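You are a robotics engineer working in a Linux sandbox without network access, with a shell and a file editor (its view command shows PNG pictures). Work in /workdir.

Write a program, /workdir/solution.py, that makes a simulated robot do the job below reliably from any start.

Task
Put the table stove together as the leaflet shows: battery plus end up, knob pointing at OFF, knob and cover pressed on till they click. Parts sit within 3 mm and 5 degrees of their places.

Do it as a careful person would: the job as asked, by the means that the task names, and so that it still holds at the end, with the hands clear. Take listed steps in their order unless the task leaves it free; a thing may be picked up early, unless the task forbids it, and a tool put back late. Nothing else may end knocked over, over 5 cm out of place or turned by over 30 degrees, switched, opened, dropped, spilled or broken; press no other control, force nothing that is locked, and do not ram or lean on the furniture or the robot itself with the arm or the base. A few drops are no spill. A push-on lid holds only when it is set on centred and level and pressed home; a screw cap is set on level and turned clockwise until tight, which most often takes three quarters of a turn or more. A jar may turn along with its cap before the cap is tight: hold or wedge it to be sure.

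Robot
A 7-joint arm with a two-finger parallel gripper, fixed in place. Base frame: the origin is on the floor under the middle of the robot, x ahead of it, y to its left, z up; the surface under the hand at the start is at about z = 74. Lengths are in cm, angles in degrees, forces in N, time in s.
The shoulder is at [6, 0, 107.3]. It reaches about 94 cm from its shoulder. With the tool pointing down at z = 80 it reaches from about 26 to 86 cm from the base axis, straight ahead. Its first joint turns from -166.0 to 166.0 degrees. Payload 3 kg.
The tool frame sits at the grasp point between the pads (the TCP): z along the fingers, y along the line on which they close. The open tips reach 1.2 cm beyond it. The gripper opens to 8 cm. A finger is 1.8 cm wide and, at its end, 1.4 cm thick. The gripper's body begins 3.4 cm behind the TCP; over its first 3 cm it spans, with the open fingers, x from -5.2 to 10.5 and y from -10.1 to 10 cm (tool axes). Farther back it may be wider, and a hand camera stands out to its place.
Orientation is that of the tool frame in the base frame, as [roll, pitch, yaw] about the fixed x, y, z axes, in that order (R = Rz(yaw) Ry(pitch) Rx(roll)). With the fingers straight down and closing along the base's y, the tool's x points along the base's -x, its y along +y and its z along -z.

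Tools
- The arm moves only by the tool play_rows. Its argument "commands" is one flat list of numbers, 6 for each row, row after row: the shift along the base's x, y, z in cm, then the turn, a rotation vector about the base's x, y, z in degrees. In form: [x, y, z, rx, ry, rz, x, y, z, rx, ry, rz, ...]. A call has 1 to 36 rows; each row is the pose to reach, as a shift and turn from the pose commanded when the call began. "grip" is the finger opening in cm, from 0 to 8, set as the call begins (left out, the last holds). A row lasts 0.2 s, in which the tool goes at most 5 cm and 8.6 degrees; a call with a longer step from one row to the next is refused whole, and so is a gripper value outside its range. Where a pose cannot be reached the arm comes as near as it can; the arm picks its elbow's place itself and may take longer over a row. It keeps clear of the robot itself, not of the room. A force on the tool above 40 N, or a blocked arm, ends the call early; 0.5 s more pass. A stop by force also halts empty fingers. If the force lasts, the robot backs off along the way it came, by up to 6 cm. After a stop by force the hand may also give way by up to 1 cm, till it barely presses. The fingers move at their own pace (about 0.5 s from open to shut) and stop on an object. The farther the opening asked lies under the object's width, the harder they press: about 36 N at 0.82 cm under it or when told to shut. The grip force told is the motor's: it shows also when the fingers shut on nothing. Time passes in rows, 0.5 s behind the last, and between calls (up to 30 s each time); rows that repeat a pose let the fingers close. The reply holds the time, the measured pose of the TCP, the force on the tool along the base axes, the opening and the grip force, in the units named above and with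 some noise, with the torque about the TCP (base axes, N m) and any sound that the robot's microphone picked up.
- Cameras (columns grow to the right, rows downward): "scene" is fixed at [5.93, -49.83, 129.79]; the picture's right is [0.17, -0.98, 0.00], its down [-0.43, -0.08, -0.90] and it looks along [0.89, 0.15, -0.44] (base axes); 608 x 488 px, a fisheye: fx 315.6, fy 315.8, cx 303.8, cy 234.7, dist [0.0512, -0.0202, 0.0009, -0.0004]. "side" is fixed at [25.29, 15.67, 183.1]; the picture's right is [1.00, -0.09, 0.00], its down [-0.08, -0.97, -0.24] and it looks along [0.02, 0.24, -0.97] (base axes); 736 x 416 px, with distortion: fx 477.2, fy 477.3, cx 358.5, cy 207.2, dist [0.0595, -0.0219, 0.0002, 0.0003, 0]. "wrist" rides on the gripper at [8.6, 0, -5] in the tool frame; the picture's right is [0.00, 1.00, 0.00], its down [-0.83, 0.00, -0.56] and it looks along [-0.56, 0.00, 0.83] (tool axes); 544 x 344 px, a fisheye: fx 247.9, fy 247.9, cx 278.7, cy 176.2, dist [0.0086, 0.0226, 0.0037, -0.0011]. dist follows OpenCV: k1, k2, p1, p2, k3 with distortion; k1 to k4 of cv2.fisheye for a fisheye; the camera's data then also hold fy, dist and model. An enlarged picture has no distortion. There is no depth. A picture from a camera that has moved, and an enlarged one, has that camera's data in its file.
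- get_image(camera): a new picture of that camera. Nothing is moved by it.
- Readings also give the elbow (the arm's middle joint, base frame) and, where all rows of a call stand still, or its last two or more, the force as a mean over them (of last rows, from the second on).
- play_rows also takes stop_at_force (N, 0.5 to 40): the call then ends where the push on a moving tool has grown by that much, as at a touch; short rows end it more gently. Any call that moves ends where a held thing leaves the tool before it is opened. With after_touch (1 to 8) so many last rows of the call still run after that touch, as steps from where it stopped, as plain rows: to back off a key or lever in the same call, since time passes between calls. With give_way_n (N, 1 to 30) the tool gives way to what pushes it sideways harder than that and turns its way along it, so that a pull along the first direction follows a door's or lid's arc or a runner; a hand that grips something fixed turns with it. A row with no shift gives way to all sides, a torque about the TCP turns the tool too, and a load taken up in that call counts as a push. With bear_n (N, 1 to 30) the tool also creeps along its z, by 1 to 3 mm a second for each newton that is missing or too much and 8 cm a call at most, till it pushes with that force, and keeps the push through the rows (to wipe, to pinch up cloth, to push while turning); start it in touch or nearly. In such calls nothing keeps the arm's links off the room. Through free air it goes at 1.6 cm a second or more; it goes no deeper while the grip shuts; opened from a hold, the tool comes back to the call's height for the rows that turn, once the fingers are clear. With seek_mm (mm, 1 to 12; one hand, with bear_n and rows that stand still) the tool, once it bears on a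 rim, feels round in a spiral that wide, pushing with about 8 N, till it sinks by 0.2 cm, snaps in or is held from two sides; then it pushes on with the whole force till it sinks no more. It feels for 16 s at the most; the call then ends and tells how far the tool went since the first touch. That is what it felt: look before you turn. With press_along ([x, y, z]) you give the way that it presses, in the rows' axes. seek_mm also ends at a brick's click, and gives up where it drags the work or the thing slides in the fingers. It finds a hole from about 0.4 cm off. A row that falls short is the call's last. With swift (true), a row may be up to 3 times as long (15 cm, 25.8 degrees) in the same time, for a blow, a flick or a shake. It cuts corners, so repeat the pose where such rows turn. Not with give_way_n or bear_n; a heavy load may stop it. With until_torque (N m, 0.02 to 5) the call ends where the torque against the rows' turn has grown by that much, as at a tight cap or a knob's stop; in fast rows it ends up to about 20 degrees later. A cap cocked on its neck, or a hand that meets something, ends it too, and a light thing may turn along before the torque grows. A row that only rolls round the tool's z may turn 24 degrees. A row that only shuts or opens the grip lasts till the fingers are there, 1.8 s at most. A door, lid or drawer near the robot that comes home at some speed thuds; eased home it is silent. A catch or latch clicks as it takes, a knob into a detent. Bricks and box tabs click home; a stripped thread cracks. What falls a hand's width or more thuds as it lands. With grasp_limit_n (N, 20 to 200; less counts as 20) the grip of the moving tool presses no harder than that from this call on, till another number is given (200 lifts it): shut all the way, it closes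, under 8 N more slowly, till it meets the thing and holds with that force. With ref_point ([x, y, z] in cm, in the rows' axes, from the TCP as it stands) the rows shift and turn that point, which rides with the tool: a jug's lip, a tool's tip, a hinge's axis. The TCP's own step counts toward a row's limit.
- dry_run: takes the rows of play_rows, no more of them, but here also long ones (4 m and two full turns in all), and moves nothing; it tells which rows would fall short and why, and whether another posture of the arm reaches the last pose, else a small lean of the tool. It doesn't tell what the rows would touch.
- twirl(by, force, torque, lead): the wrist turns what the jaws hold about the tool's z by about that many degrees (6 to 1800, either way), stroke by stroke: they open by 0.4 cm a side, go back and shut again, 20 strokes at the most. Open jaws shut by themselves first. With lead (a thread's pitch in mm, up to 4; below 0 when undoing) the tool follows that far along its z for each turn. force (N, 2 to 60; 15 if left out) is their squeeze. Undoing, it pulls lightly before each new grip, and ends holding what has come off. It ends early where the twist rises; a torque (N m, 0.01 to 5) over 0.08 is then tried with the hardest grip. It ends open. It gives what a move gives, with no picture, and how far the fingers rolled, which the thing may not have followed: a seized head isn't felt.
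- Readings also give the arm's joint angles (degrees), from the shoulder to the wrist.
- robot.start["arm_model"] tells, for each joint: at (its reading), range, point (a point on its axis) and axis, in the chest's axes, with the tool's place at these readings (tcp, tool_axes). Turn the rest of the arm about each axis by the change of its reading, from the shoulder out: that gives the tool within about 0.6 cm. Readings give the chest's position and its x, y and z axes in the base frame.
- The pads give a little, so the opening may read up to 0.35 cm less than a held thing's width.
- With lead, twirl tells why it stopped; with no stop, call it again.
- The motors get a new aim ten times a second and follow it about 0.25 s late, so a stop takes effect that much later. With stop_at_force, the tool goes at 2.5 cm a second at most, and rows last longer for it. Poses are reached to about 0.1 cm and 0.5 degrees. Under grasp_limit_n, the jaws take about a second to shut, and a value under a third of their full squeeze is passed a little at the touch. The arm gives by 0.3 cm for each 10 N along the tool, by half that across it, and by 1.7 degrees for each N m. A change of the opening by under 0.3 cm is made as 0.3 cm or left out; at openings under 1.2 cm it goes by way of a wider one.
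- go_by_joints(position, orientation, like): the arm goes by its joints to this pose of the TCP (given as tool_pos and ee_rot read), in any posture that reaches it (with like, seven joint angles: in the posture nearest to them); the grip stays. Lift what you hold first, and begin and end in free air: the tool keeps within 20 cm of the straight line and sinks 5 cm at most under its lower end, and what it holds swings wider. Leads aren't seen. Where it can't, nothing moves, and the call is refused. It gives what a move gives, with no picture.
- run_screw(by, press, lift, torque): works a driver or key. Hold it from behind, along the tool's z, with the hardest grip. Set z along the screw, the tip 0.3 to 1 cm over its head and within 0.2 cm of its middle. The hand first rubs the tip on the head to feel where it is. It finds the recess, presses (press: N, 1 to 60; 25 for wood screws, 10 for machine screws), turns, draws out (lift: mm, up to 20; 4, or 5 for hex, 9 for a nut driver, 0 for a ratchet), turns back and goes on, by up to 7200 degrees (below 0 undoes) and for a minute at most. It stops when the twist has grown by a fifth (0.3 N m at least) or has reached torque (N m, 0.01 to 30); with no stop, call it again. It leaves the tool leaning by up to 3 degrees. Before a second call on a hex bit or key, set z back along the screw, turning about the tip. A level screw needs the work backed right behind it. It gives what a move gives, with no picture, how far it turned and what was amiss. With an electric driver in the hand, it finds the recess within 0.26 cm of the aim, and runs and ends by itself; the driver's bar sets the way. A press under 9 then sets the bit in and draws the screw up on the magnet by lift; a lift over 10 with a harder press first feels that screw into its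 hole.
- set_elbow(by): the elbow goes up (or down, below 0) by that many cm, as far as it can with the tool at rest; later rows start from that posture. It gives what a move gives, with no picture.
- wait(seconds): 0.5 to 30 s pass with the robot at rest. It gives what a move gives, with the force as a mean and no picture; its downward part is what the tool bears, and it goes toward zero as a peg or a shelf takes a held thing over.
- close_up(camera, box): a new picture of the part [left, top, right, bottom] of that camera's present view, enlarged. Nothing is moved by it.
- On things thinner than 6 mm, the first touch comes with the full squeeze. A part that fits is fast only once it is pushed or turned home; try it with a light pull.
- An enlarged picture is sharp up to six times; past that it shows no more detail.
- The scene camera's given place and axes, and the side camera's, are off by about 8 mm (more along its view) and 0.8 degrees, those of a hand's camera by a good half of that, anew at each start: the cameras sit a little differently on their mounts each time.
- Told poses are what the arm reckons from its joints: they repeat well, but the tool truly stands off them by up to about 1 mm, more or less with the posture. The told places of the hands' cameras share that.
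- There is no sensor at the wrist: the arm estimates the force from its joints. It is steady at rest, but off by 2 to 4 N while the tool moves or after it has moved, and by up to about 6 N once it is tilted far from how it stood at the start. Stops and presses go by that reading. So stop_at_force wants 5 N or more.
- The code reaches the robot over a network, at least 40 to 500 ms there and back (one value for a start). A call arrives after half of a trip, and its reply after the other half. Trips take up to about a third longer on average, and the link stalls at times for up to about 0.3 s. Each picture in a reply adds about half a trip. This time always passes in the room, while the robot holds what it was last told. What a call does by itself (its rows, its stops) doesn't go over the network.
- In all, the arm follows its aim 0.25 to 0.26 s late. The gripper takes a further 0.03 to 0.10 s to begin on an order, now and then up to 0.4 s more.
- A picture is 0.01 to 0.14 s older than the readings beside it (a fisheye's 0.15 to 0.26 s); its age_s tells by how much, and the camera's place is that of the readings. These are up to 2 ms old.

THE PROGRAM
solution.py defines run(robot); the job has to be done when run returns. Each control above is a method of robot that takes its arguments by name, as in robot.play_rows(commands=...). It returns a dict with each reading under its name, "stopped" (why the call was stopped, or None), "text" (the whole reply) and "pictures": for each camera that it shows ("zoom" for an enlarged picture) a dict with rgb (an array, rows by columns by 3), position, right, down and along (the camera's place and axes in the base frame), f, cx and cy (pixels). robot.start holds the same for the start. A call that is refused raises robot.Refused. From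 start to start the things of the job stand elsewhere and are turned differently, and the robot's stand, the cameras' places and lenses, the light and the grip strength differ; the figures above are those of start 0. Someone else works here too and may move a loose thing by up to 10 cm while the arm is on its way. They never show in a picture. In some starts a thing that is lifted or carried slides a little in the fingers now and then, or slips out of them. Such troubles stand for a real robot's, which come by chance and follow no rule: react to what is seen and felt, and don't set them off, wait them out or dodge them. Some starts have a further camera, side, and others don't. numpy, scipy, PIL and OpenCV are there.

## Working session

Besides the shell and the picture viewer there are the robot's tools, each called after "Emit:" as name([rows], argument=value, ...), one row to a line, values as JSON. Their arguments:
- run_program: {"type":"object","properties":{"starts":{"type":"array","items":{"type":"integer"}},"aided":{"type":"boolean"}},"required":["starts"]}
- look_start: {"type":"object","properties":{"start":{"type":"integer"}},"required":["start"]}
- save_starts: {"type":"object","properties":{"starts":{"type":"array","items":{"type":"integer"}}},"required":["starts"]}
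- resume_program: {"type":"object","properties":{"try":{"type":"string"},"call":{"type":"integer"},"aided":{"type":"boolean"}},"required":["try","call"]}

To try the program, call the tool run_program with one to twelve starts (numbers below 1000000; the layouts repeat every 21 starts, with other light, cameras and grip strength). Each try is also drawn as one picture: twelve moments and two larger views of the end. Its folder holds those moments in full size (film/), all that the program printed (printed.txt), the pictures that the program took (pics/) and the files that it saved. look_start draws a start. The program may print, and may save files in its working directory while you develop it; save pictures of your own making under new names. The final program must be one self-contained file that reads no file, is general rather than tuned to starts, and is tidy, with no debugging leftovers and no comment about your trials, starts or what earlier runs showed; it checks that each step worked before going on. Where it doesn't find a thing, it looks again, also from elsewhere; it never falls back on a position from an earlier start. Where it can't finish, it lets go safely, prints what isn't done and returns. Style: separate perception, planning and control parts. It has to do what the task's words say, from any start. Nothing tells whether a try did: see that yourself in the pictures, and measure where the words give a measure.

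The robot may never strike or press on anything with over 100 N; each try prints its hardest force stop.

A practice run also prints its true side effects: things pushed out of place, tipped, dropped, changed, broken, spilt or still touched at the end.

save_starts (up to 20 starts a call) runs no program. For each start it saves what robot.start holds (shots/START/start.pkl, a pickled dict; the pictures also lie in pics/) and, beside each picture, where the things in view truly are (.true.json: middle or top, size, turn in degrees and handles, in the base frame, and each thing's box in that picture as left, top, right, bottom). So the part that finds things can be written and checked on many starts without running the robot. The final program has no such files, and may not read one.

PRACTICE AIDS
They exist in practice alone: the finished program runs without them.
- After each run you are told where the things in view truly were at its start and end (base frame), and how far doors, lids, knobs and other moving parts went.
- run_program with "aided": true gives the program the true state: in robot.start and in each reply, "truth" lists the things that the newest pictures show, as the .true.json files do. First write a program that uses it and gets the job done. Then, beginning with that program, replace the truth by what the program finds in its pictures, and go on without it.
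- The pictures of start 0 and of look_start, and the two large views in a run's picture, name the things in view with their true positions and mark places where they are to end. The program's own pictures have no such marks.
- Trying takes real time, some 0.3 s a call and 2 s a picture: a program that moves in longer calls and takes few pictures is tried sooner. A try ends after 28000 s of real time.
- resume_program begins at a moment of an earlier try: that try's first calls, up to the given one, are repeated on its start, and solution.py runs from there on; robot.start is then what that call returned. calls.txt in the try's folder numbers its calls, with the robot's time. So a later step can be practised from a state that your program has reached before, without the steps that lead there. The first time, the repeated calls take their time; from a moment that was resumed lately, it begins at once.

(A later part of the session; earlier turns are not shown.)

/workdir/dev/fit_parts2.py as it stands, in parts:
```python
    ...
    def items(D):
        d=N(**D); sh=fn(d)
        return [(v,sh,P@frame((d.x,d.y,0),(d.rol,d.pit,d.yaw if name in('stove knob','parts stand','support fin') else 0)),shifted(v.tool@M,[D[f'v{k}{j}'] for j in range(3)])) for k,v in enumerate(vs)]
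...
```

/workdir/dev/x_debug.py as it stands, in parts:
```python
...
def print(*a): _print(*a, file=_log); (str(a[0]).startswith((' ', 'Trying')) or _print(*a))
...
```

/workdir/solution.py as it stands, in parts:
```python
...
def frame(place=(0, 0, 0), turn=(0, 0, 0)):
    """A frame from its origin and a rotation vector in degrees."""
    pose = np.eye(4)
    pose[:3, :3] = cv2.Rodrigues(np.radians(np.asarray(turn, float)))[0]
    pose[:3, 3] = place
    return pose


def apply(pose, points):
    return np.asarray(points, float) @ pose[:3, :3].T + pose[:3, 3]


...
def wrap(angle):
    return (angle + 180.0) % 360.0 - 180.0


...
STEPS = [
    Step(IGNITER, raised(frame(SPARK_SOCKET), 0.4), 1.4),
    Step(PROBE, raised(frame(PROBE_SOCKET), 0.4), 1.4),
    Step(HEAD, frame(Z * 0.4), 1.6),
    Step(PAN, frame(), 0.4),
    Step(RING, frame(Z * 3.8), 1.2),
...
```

View /workdir/tmp/m132.png

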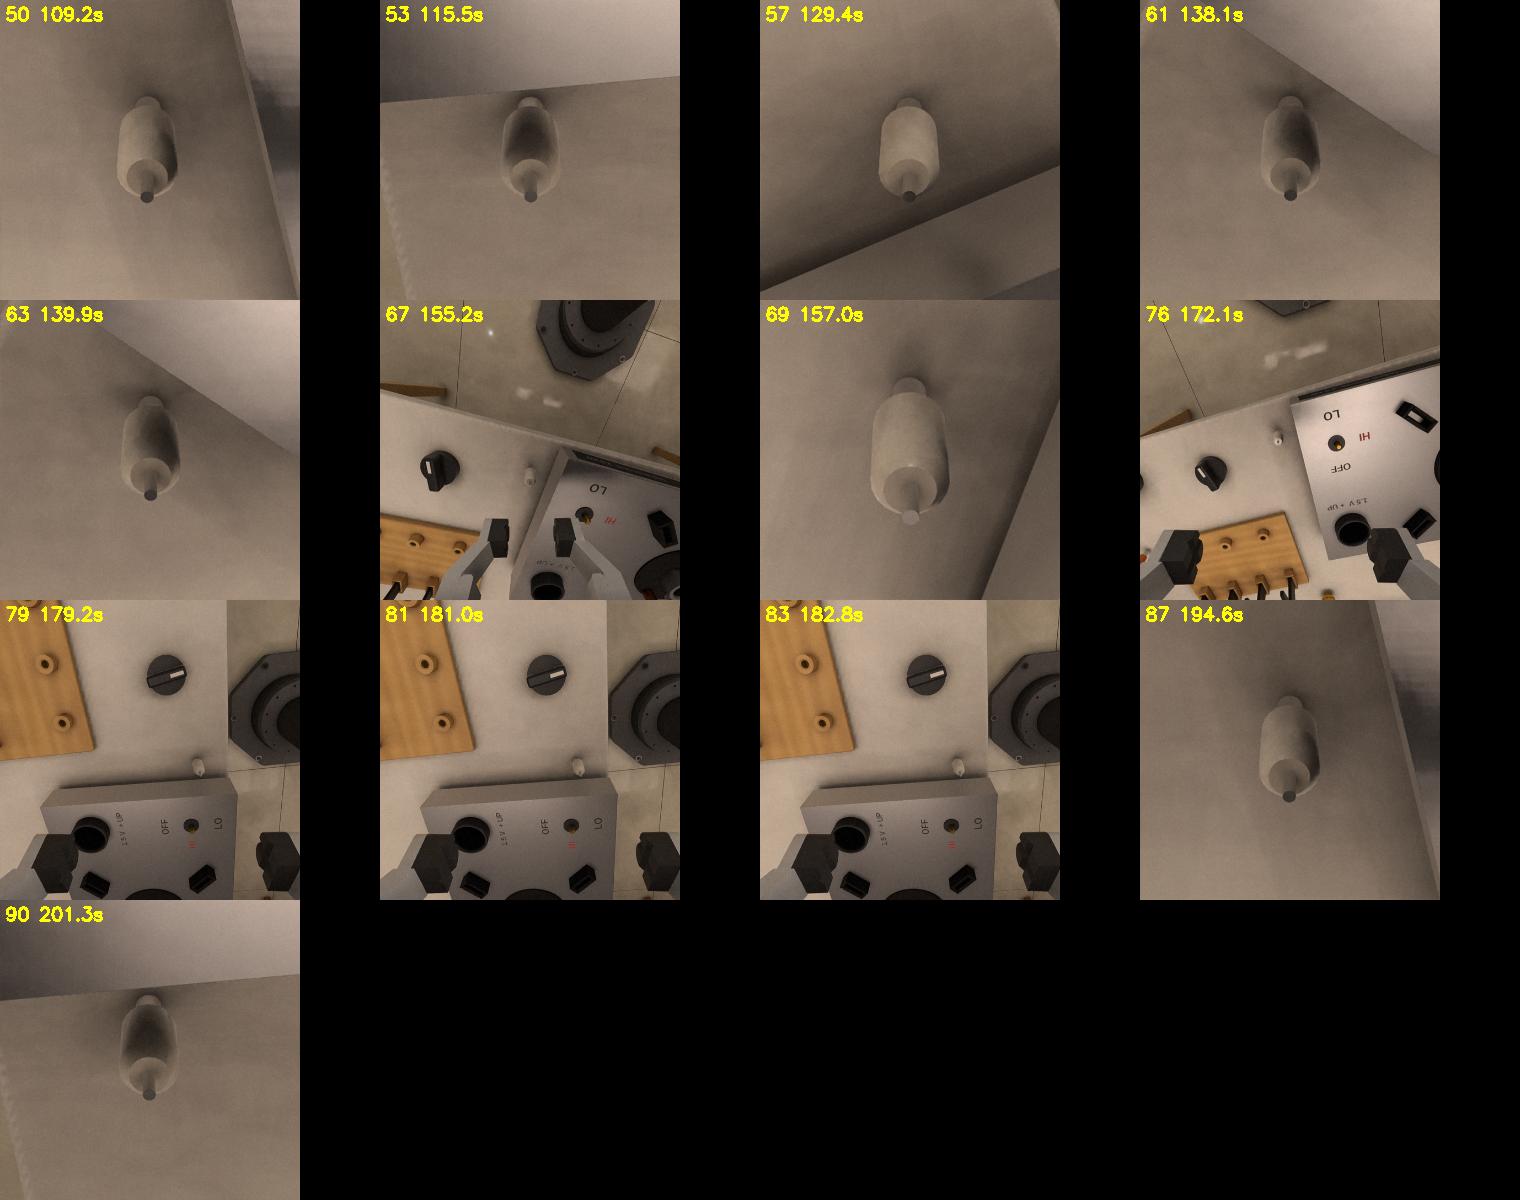

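```bash
cd /workdir/dev; cat > t_end.py <<'E'
from data import *
# stove x y yaw | igniter, probe, head, pan, ring, cap (x y z) | fins (x y z yaw) | battery, cover | knob x y z yaw
R={
122:"38.0 38.0 -45|35.7 43.2 81.6|38.2 40.7 81.8|34.7 39.6 81.7|34.7 39.6 80.0|34.6 39.6 83.4|34.7 39.7 84.0|42.2 39.6 82.7 0|34.6 47.2 82.7 90|27.2 39.6 82.7 180|34.6 32.2 82.7 -90|49.1 33.3 78.3|49.1 33.3 80.5|40.9 25.1 80.6 -45",
123:"27.7 44.1 134|29.9 38.9 81.6|27.4 41.5 81.8|31.0 42.5 81.7|31.1 42.5 80.0|31.1 42.6 83.4|31.1 42.6 84.0|23.6 42.6 82.7 180|31.0 35.0 82.7 -91|38.5 42.5 82.7 -1|31.1 50.0 82.7 90|16.6 49.0 78.3|16.6 49.0 80.5|24.9 57.1 80.6 134",
124:"43.7 43.9 -32|40.3 48.4 81.6|43.3 46.5 81.8|40.0 44.7 81.7|40.1 44.7 80.0|40.0 44.6 83.4|40.1 44.7 84.0|47.4 46.3 82.7 12|38.4 52.0 82.7 103|32.7 43.1 82.7 -167|41.7 37.4 82.7 -77|55.6 41.7 78.3|55.6 41.7 80.5|49.4 31.9 80.6 -32",
125:"29.9 40.8 -132|34.8 43.4 81.6|32.6 40.8 81.8|31.2 44.3 81.7|31.2 44.3 80.0|31.2 44.3 83.4|31.2 44.3 84.0|31.7 36.8 82.7 -87|38.7 44.7 82.7 3|30.8 51.8 82.7 93|23.7 43.8 82.7 -177|25.7 29.4 78.3|25.8 29.4 80.5|17.1 37.1 80.6 -132",
126:"31.5 39.6 -52|29.8 45.0 81.6|32.0 42.2 81.8|28.3 41.6 81.7|28.3 41.6 80.0|28.3 41.5 83.4|28.3 41.6 84.0|35.7 40.7 82.7 -8|29.3 49.1 82.7 82|20.9 42.5 82.7 173|27.3 34.2 82.7 -97|41.8 33.5 78.3|41.9 33.5 80.5|32.7 26.4 80.6 -52",
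127:"48.5 54.1 -46|46.3 59.2 81.6|48.7 56.8 81.8|45.2 55.6 81.7|45.1 55.6 80.0|45.1 55.6 83.4|45.2 55.7 84.0|52.6 55.6 82.7 -1|45.3 63.1 82.7 89|37.7 55.7 82.7 179|45.0 48.1 82.7 -91|59.5 49.2 78.3|59.5 49.2 80.5|51.2 41.1 80.6 -45",
128:"38.0 38.0 -45|35.7 43.2 81.6|38.2 40.7 81.8|34.7 39.6 81.7|34.7 39.7 80.0|34.7 39.7 83.4|34.7 39.7 84.0|42.1 39.6 82.7 0|34.6 47.1 82.7 90|27.2 39.6 82.7 -180|34.6 32.1 82.7 -90|49.1 33.3 78.3|49.1 33.3 80.5|40.9 25.1 80.6 -45",
129:"37.8 38.4 -52|36.1 43.7 81.6|38.3 41.0 81.8|34.6 40.3 81.7|34.7 40.3 80.0|34.6 40.3 83.4|34.7 40.3 84.0|42.1 39.4 82.7 -7|35.5 47.8 82.7 83|27.2 41.2 82.7 173|33.8 32.9 82.7 -97|48.3 32.4 78.3|48.3 32.4 80.5|39.2 25.2 80.6 -52",
130:"38.4 36.9 -45|36.2 42.0 81.6|38.6 39.6 81.8|35.0 38.4 81.7|35.1 38.5 80.0|35.0 38.4 83.4|35.1 38.5 84.0|42.5 38.5 82.7 0|35.0 46.0 82.7 91|27.5 38.4 82.7 -180|35.0 31.0 82.7 -90|49.6 32.3 78.3|49.6 32.2 80.5|41.4 24.0 80.6 -45",
131:"46.9 48.0 -47|44.8 53.2 81.6|47.3 50.6 81.8|43.6 49.7 81.7|43.6 49.7 80.0|43.6 49.7 83.4|43.6 49.7 84.1|51.1 49.4 82.7 -2|43.8 57.2 82.7 88|36.1 49.9 82.7 178|43.3 42.2 82.7 -92|57.9 43.0 78.3|57.9 42.9 80.5|49.4 35.0 80.6 -47",
132:"36.6 37.7 -47|34.4 42.9 81.6|36.9 40.3 81.8|33.3 39.3 81.7|33.3 39.4 80.0|33.3 39.3 83.4|33.3 39.4 84.0|40.8 39.1 82.7 -2|33.5 46.8 82.7 88|25.8 39.6 82.7 178|33.0 31.9 82.7 -92|47.6 32.6 78.3|47.6 32.6 80.5|39.1 24.6 80.6 -47",
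133:"47.8 -0.6 -3|42.6 1.7 81.6|46.1 1.5 81.8|44.3 -1.7 81.7|44.3 -1.7 80.0|44.3 -1.7 83.4|44.4 -1.7 84.0|49.8 3.3 82.7 42|39.2 3.9 82.7 132|38.6 -6.7 82.7 -138|49.2 -7.3 82.7 -48|59.2 3.3 78.3|59.2 3.3 80.5|58.6 -8.3 80.6 -3",
134:"53.0 8.2 -93|55.2 13.4 81.6|55.1 9.9 81.8|51.9 11.8 81.7|51.9 11.8 80.0|51.9 11.8 83.4|52.0 11.8 84.0|57.0 6.3 82.7 -48|57.5 16.8 82.7 42|46.9 17.3 82.7 132|46.3 6.8 82.7 -138|57.0 -3.1 78.3|57.0 -3.2 80.5|45.4 -2.6 80.6 -93",
135:"30.0 42.7 -44|27.6 47.9 81.6|30.2 45.3 81.8|26.6 44.3 81.7|26.7 44.3 80.0|26.6 44.3 83.4|26.6 44.3 84.0|34.2 44.3 82.7 1|26.5 51.7 82.7 91|19.1 44.1 82.7 -179|26.7 36.7 82.7 -89|41.2 38.1 78.3|41.2 38.2 80.5|33.2 29.8 80.6 -44",
136:"38.0 38.0 -45|35.8 43.2 81.6|38.2 40.7 81.8|34.7 39.7 81.7|34.7 39.6 80.0|34.7 39.6 83.4|34.7 39.7 84.0|42.2 39.6 82.7 0|34.7 47.1 82.7 90|27.1 39.6 82.7 180|34.7 32.1 82.7 -90|49.2 33.3 78.3|49.1 33.3 80.5|40.9 25.1 80.6 -45",
137:"39.6 46.9 -44|37.2 52.0 81.6|39.7 49.5 81.8|36.1 48.3 81.7|36.1 48.3 80.0|36.1 48.3 83.4|36.1 48.4 84.0|43.6 48.5 82.7 1|36.0 55.9 82.7 91|28.6 48.2 82.7 -179|36.3 40.9 82.7 -89|50.8 42.4 78.3|50.8 42.5 80.5|42.8 34.1 80.6 -44",
138:"55.6 14.1 -89|57.5 19.4 81.6|57.6 15.9 81.8|54.3 17.6 81.7|54.3 17.6 80.0|54.3 17.5 83.4|54.3 17.6 84.0|59.7 12.4 82.7 -44|59.5 23.0 82.7 46|48.9 22.8 82.7 136|49.1 12.1 82.7 -134|60.4 3.0 78.3|60.4 3.0 80.5|48.8 2.8 80.6 -89",
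139:"41.6 48.6 -45|39.3 53.7 81.6|41.7 51.3 81.8|38.2 50.2 81.7|38.2 50.2 80.0|38.2 50.2 83.4|38.2 50.2 84.0|45.7 50.2 82.7 0|38.2 57.7 82.7 90|30.7 50.2 82.7 180|38.2 42.7 82.7 -90|52.7 43.9 78.3|52.7 43.9 80.5|44.5 35.7 80.6 -45",
140:"43.9 41.7 -43|41.4 46.7 81.6|44.0 44.4 81.8|40.5 43.1 81.7|40.4 43.2 80.0|40.4 43.1 83.4|40.5 43.2 84.0|48.0 43.3 82.7 2|40.2 50.7 82.7 92|32.9 42.8 82.7 -178|40.7 35.6 82.7 -88|55.2 37.3 78.3|55.2 37.3 80.5|47.2 28.8 80.6 -43",
141:"38.3 38.3 -45|36.0 43.4 81.6|38.4 41.0 81.8|34.8 39.9 81.7|34.9 39.9 80.0|34.8 39.8 83.4|34.9 40.0 84.0|42.4 39.8 82.7 0|35.0 47.4 82.7 89|27.4 39.9 82.7 180|34.8 32.4 82.7 -90|49.3 33.5 78.3|49.3 33.5 80.5|41.1 25.3 80.6 -45"}
for n,r in R.items():
    (x,y,a),*parts=[list(map(float,p.split())) for p in r.split('|')]
    P=frame((x,y,77.5),Z*a)@frame((-3.5,-1.3,1.5))
    d=[(norm(apply(P@s.seat,s.shape.middle)-p[:3]),s.shape.name) for s,p in zip(STEPS,parts)]
    t=[abs(wrap(p[3]-a-o)) for p,o in zip(parts[6:10]+parts[12:],(45,135,225,315,0))]
    print(n,'worst %.1f mm (%s), worst turn %.0f deg'%(10*max(d)[0],max(d)[1],max(t)))
E
python t_end.py; cd ../runs/056_start132/film; python - <<'E'
import cv2,numpy as np
ims=[]
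for f in ('00_0s','01_37s','02_126s','03_193s','04_300s'):
    im=cv2.imread(f+'.png'); c=cv2.resize(im[200:420,0:150],None,fx=2,fy=2,interpolation=cv2.INTER_CUBIC); cv2.putText(c,f[3:],(5,20),0,.6,(0,255,255),2); ims.append(c)
cv2.imwrite('/workdir/tmp/f132.png',np.hstack(ims))
E
cd /workdir; cmp solution.py runs/056_start132/solution.py && cmp solution.py runs/055_start121/solution.py && echo "solution.py is the file that was tried"
```

```text
122 worst 1.8 mm (centre cap), worst turn 0 deg
123 worst 1.7 mm (support fin), worst turn 1 deg
124 worst 1.4 mm (support fin), worst turn 1 deg
125 worst 1.3 mm (igniter), worst turn 0 deg
126 worst 1.7 mm (battery), worst turn 1 deg
127 worst 1.7 mm (support fin), worst turn 1 deg
128 worst 1.8 mm (flame ring), worst turn 0 deg
129 worst 1.1 mm (igniter), worst turn 0 deg
130 worst 1.7 mm (battery), worst turn 1 deg
131 worst 1.6 mm (centre cap), worst turn 0 deg
132 worst 1.0 mm (igniter), worst turn 0 deg
133 worst 1.7 mm (centre cap), worst turn 0 deg
134 worst 1.7 mm (battery), worst turn 0 deg
135 worst 1.6 mm (drip pan), worst turn 0 deg
136 worst 1.8 mm (centre cap), worst turn 0 deg
137 worst 1.6 mm (battery cover), worst turn 0 deg
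138 worst 1.2 mm (knob), worst turn 0 deg
139 worst 1.1 mm (flame probe), worst turn 0 deg
140 worst 1.0 mm (support fin), worst turn 0 deg
141 worst 1.5 mm (centre cap), worst turn 1 deg
solution.py is the file that was tried
```

View /workdir/tmp/f132.png

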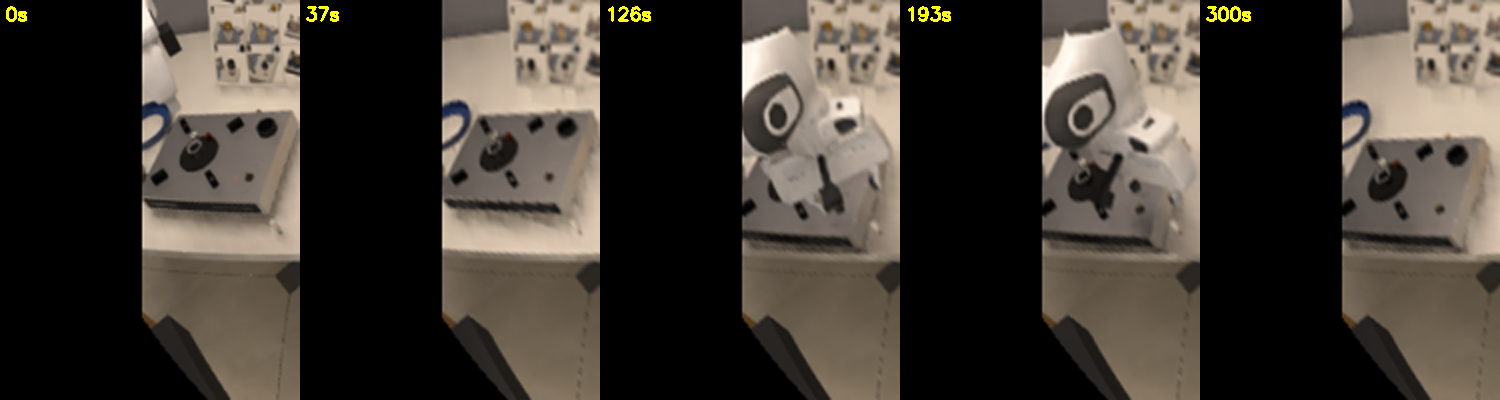

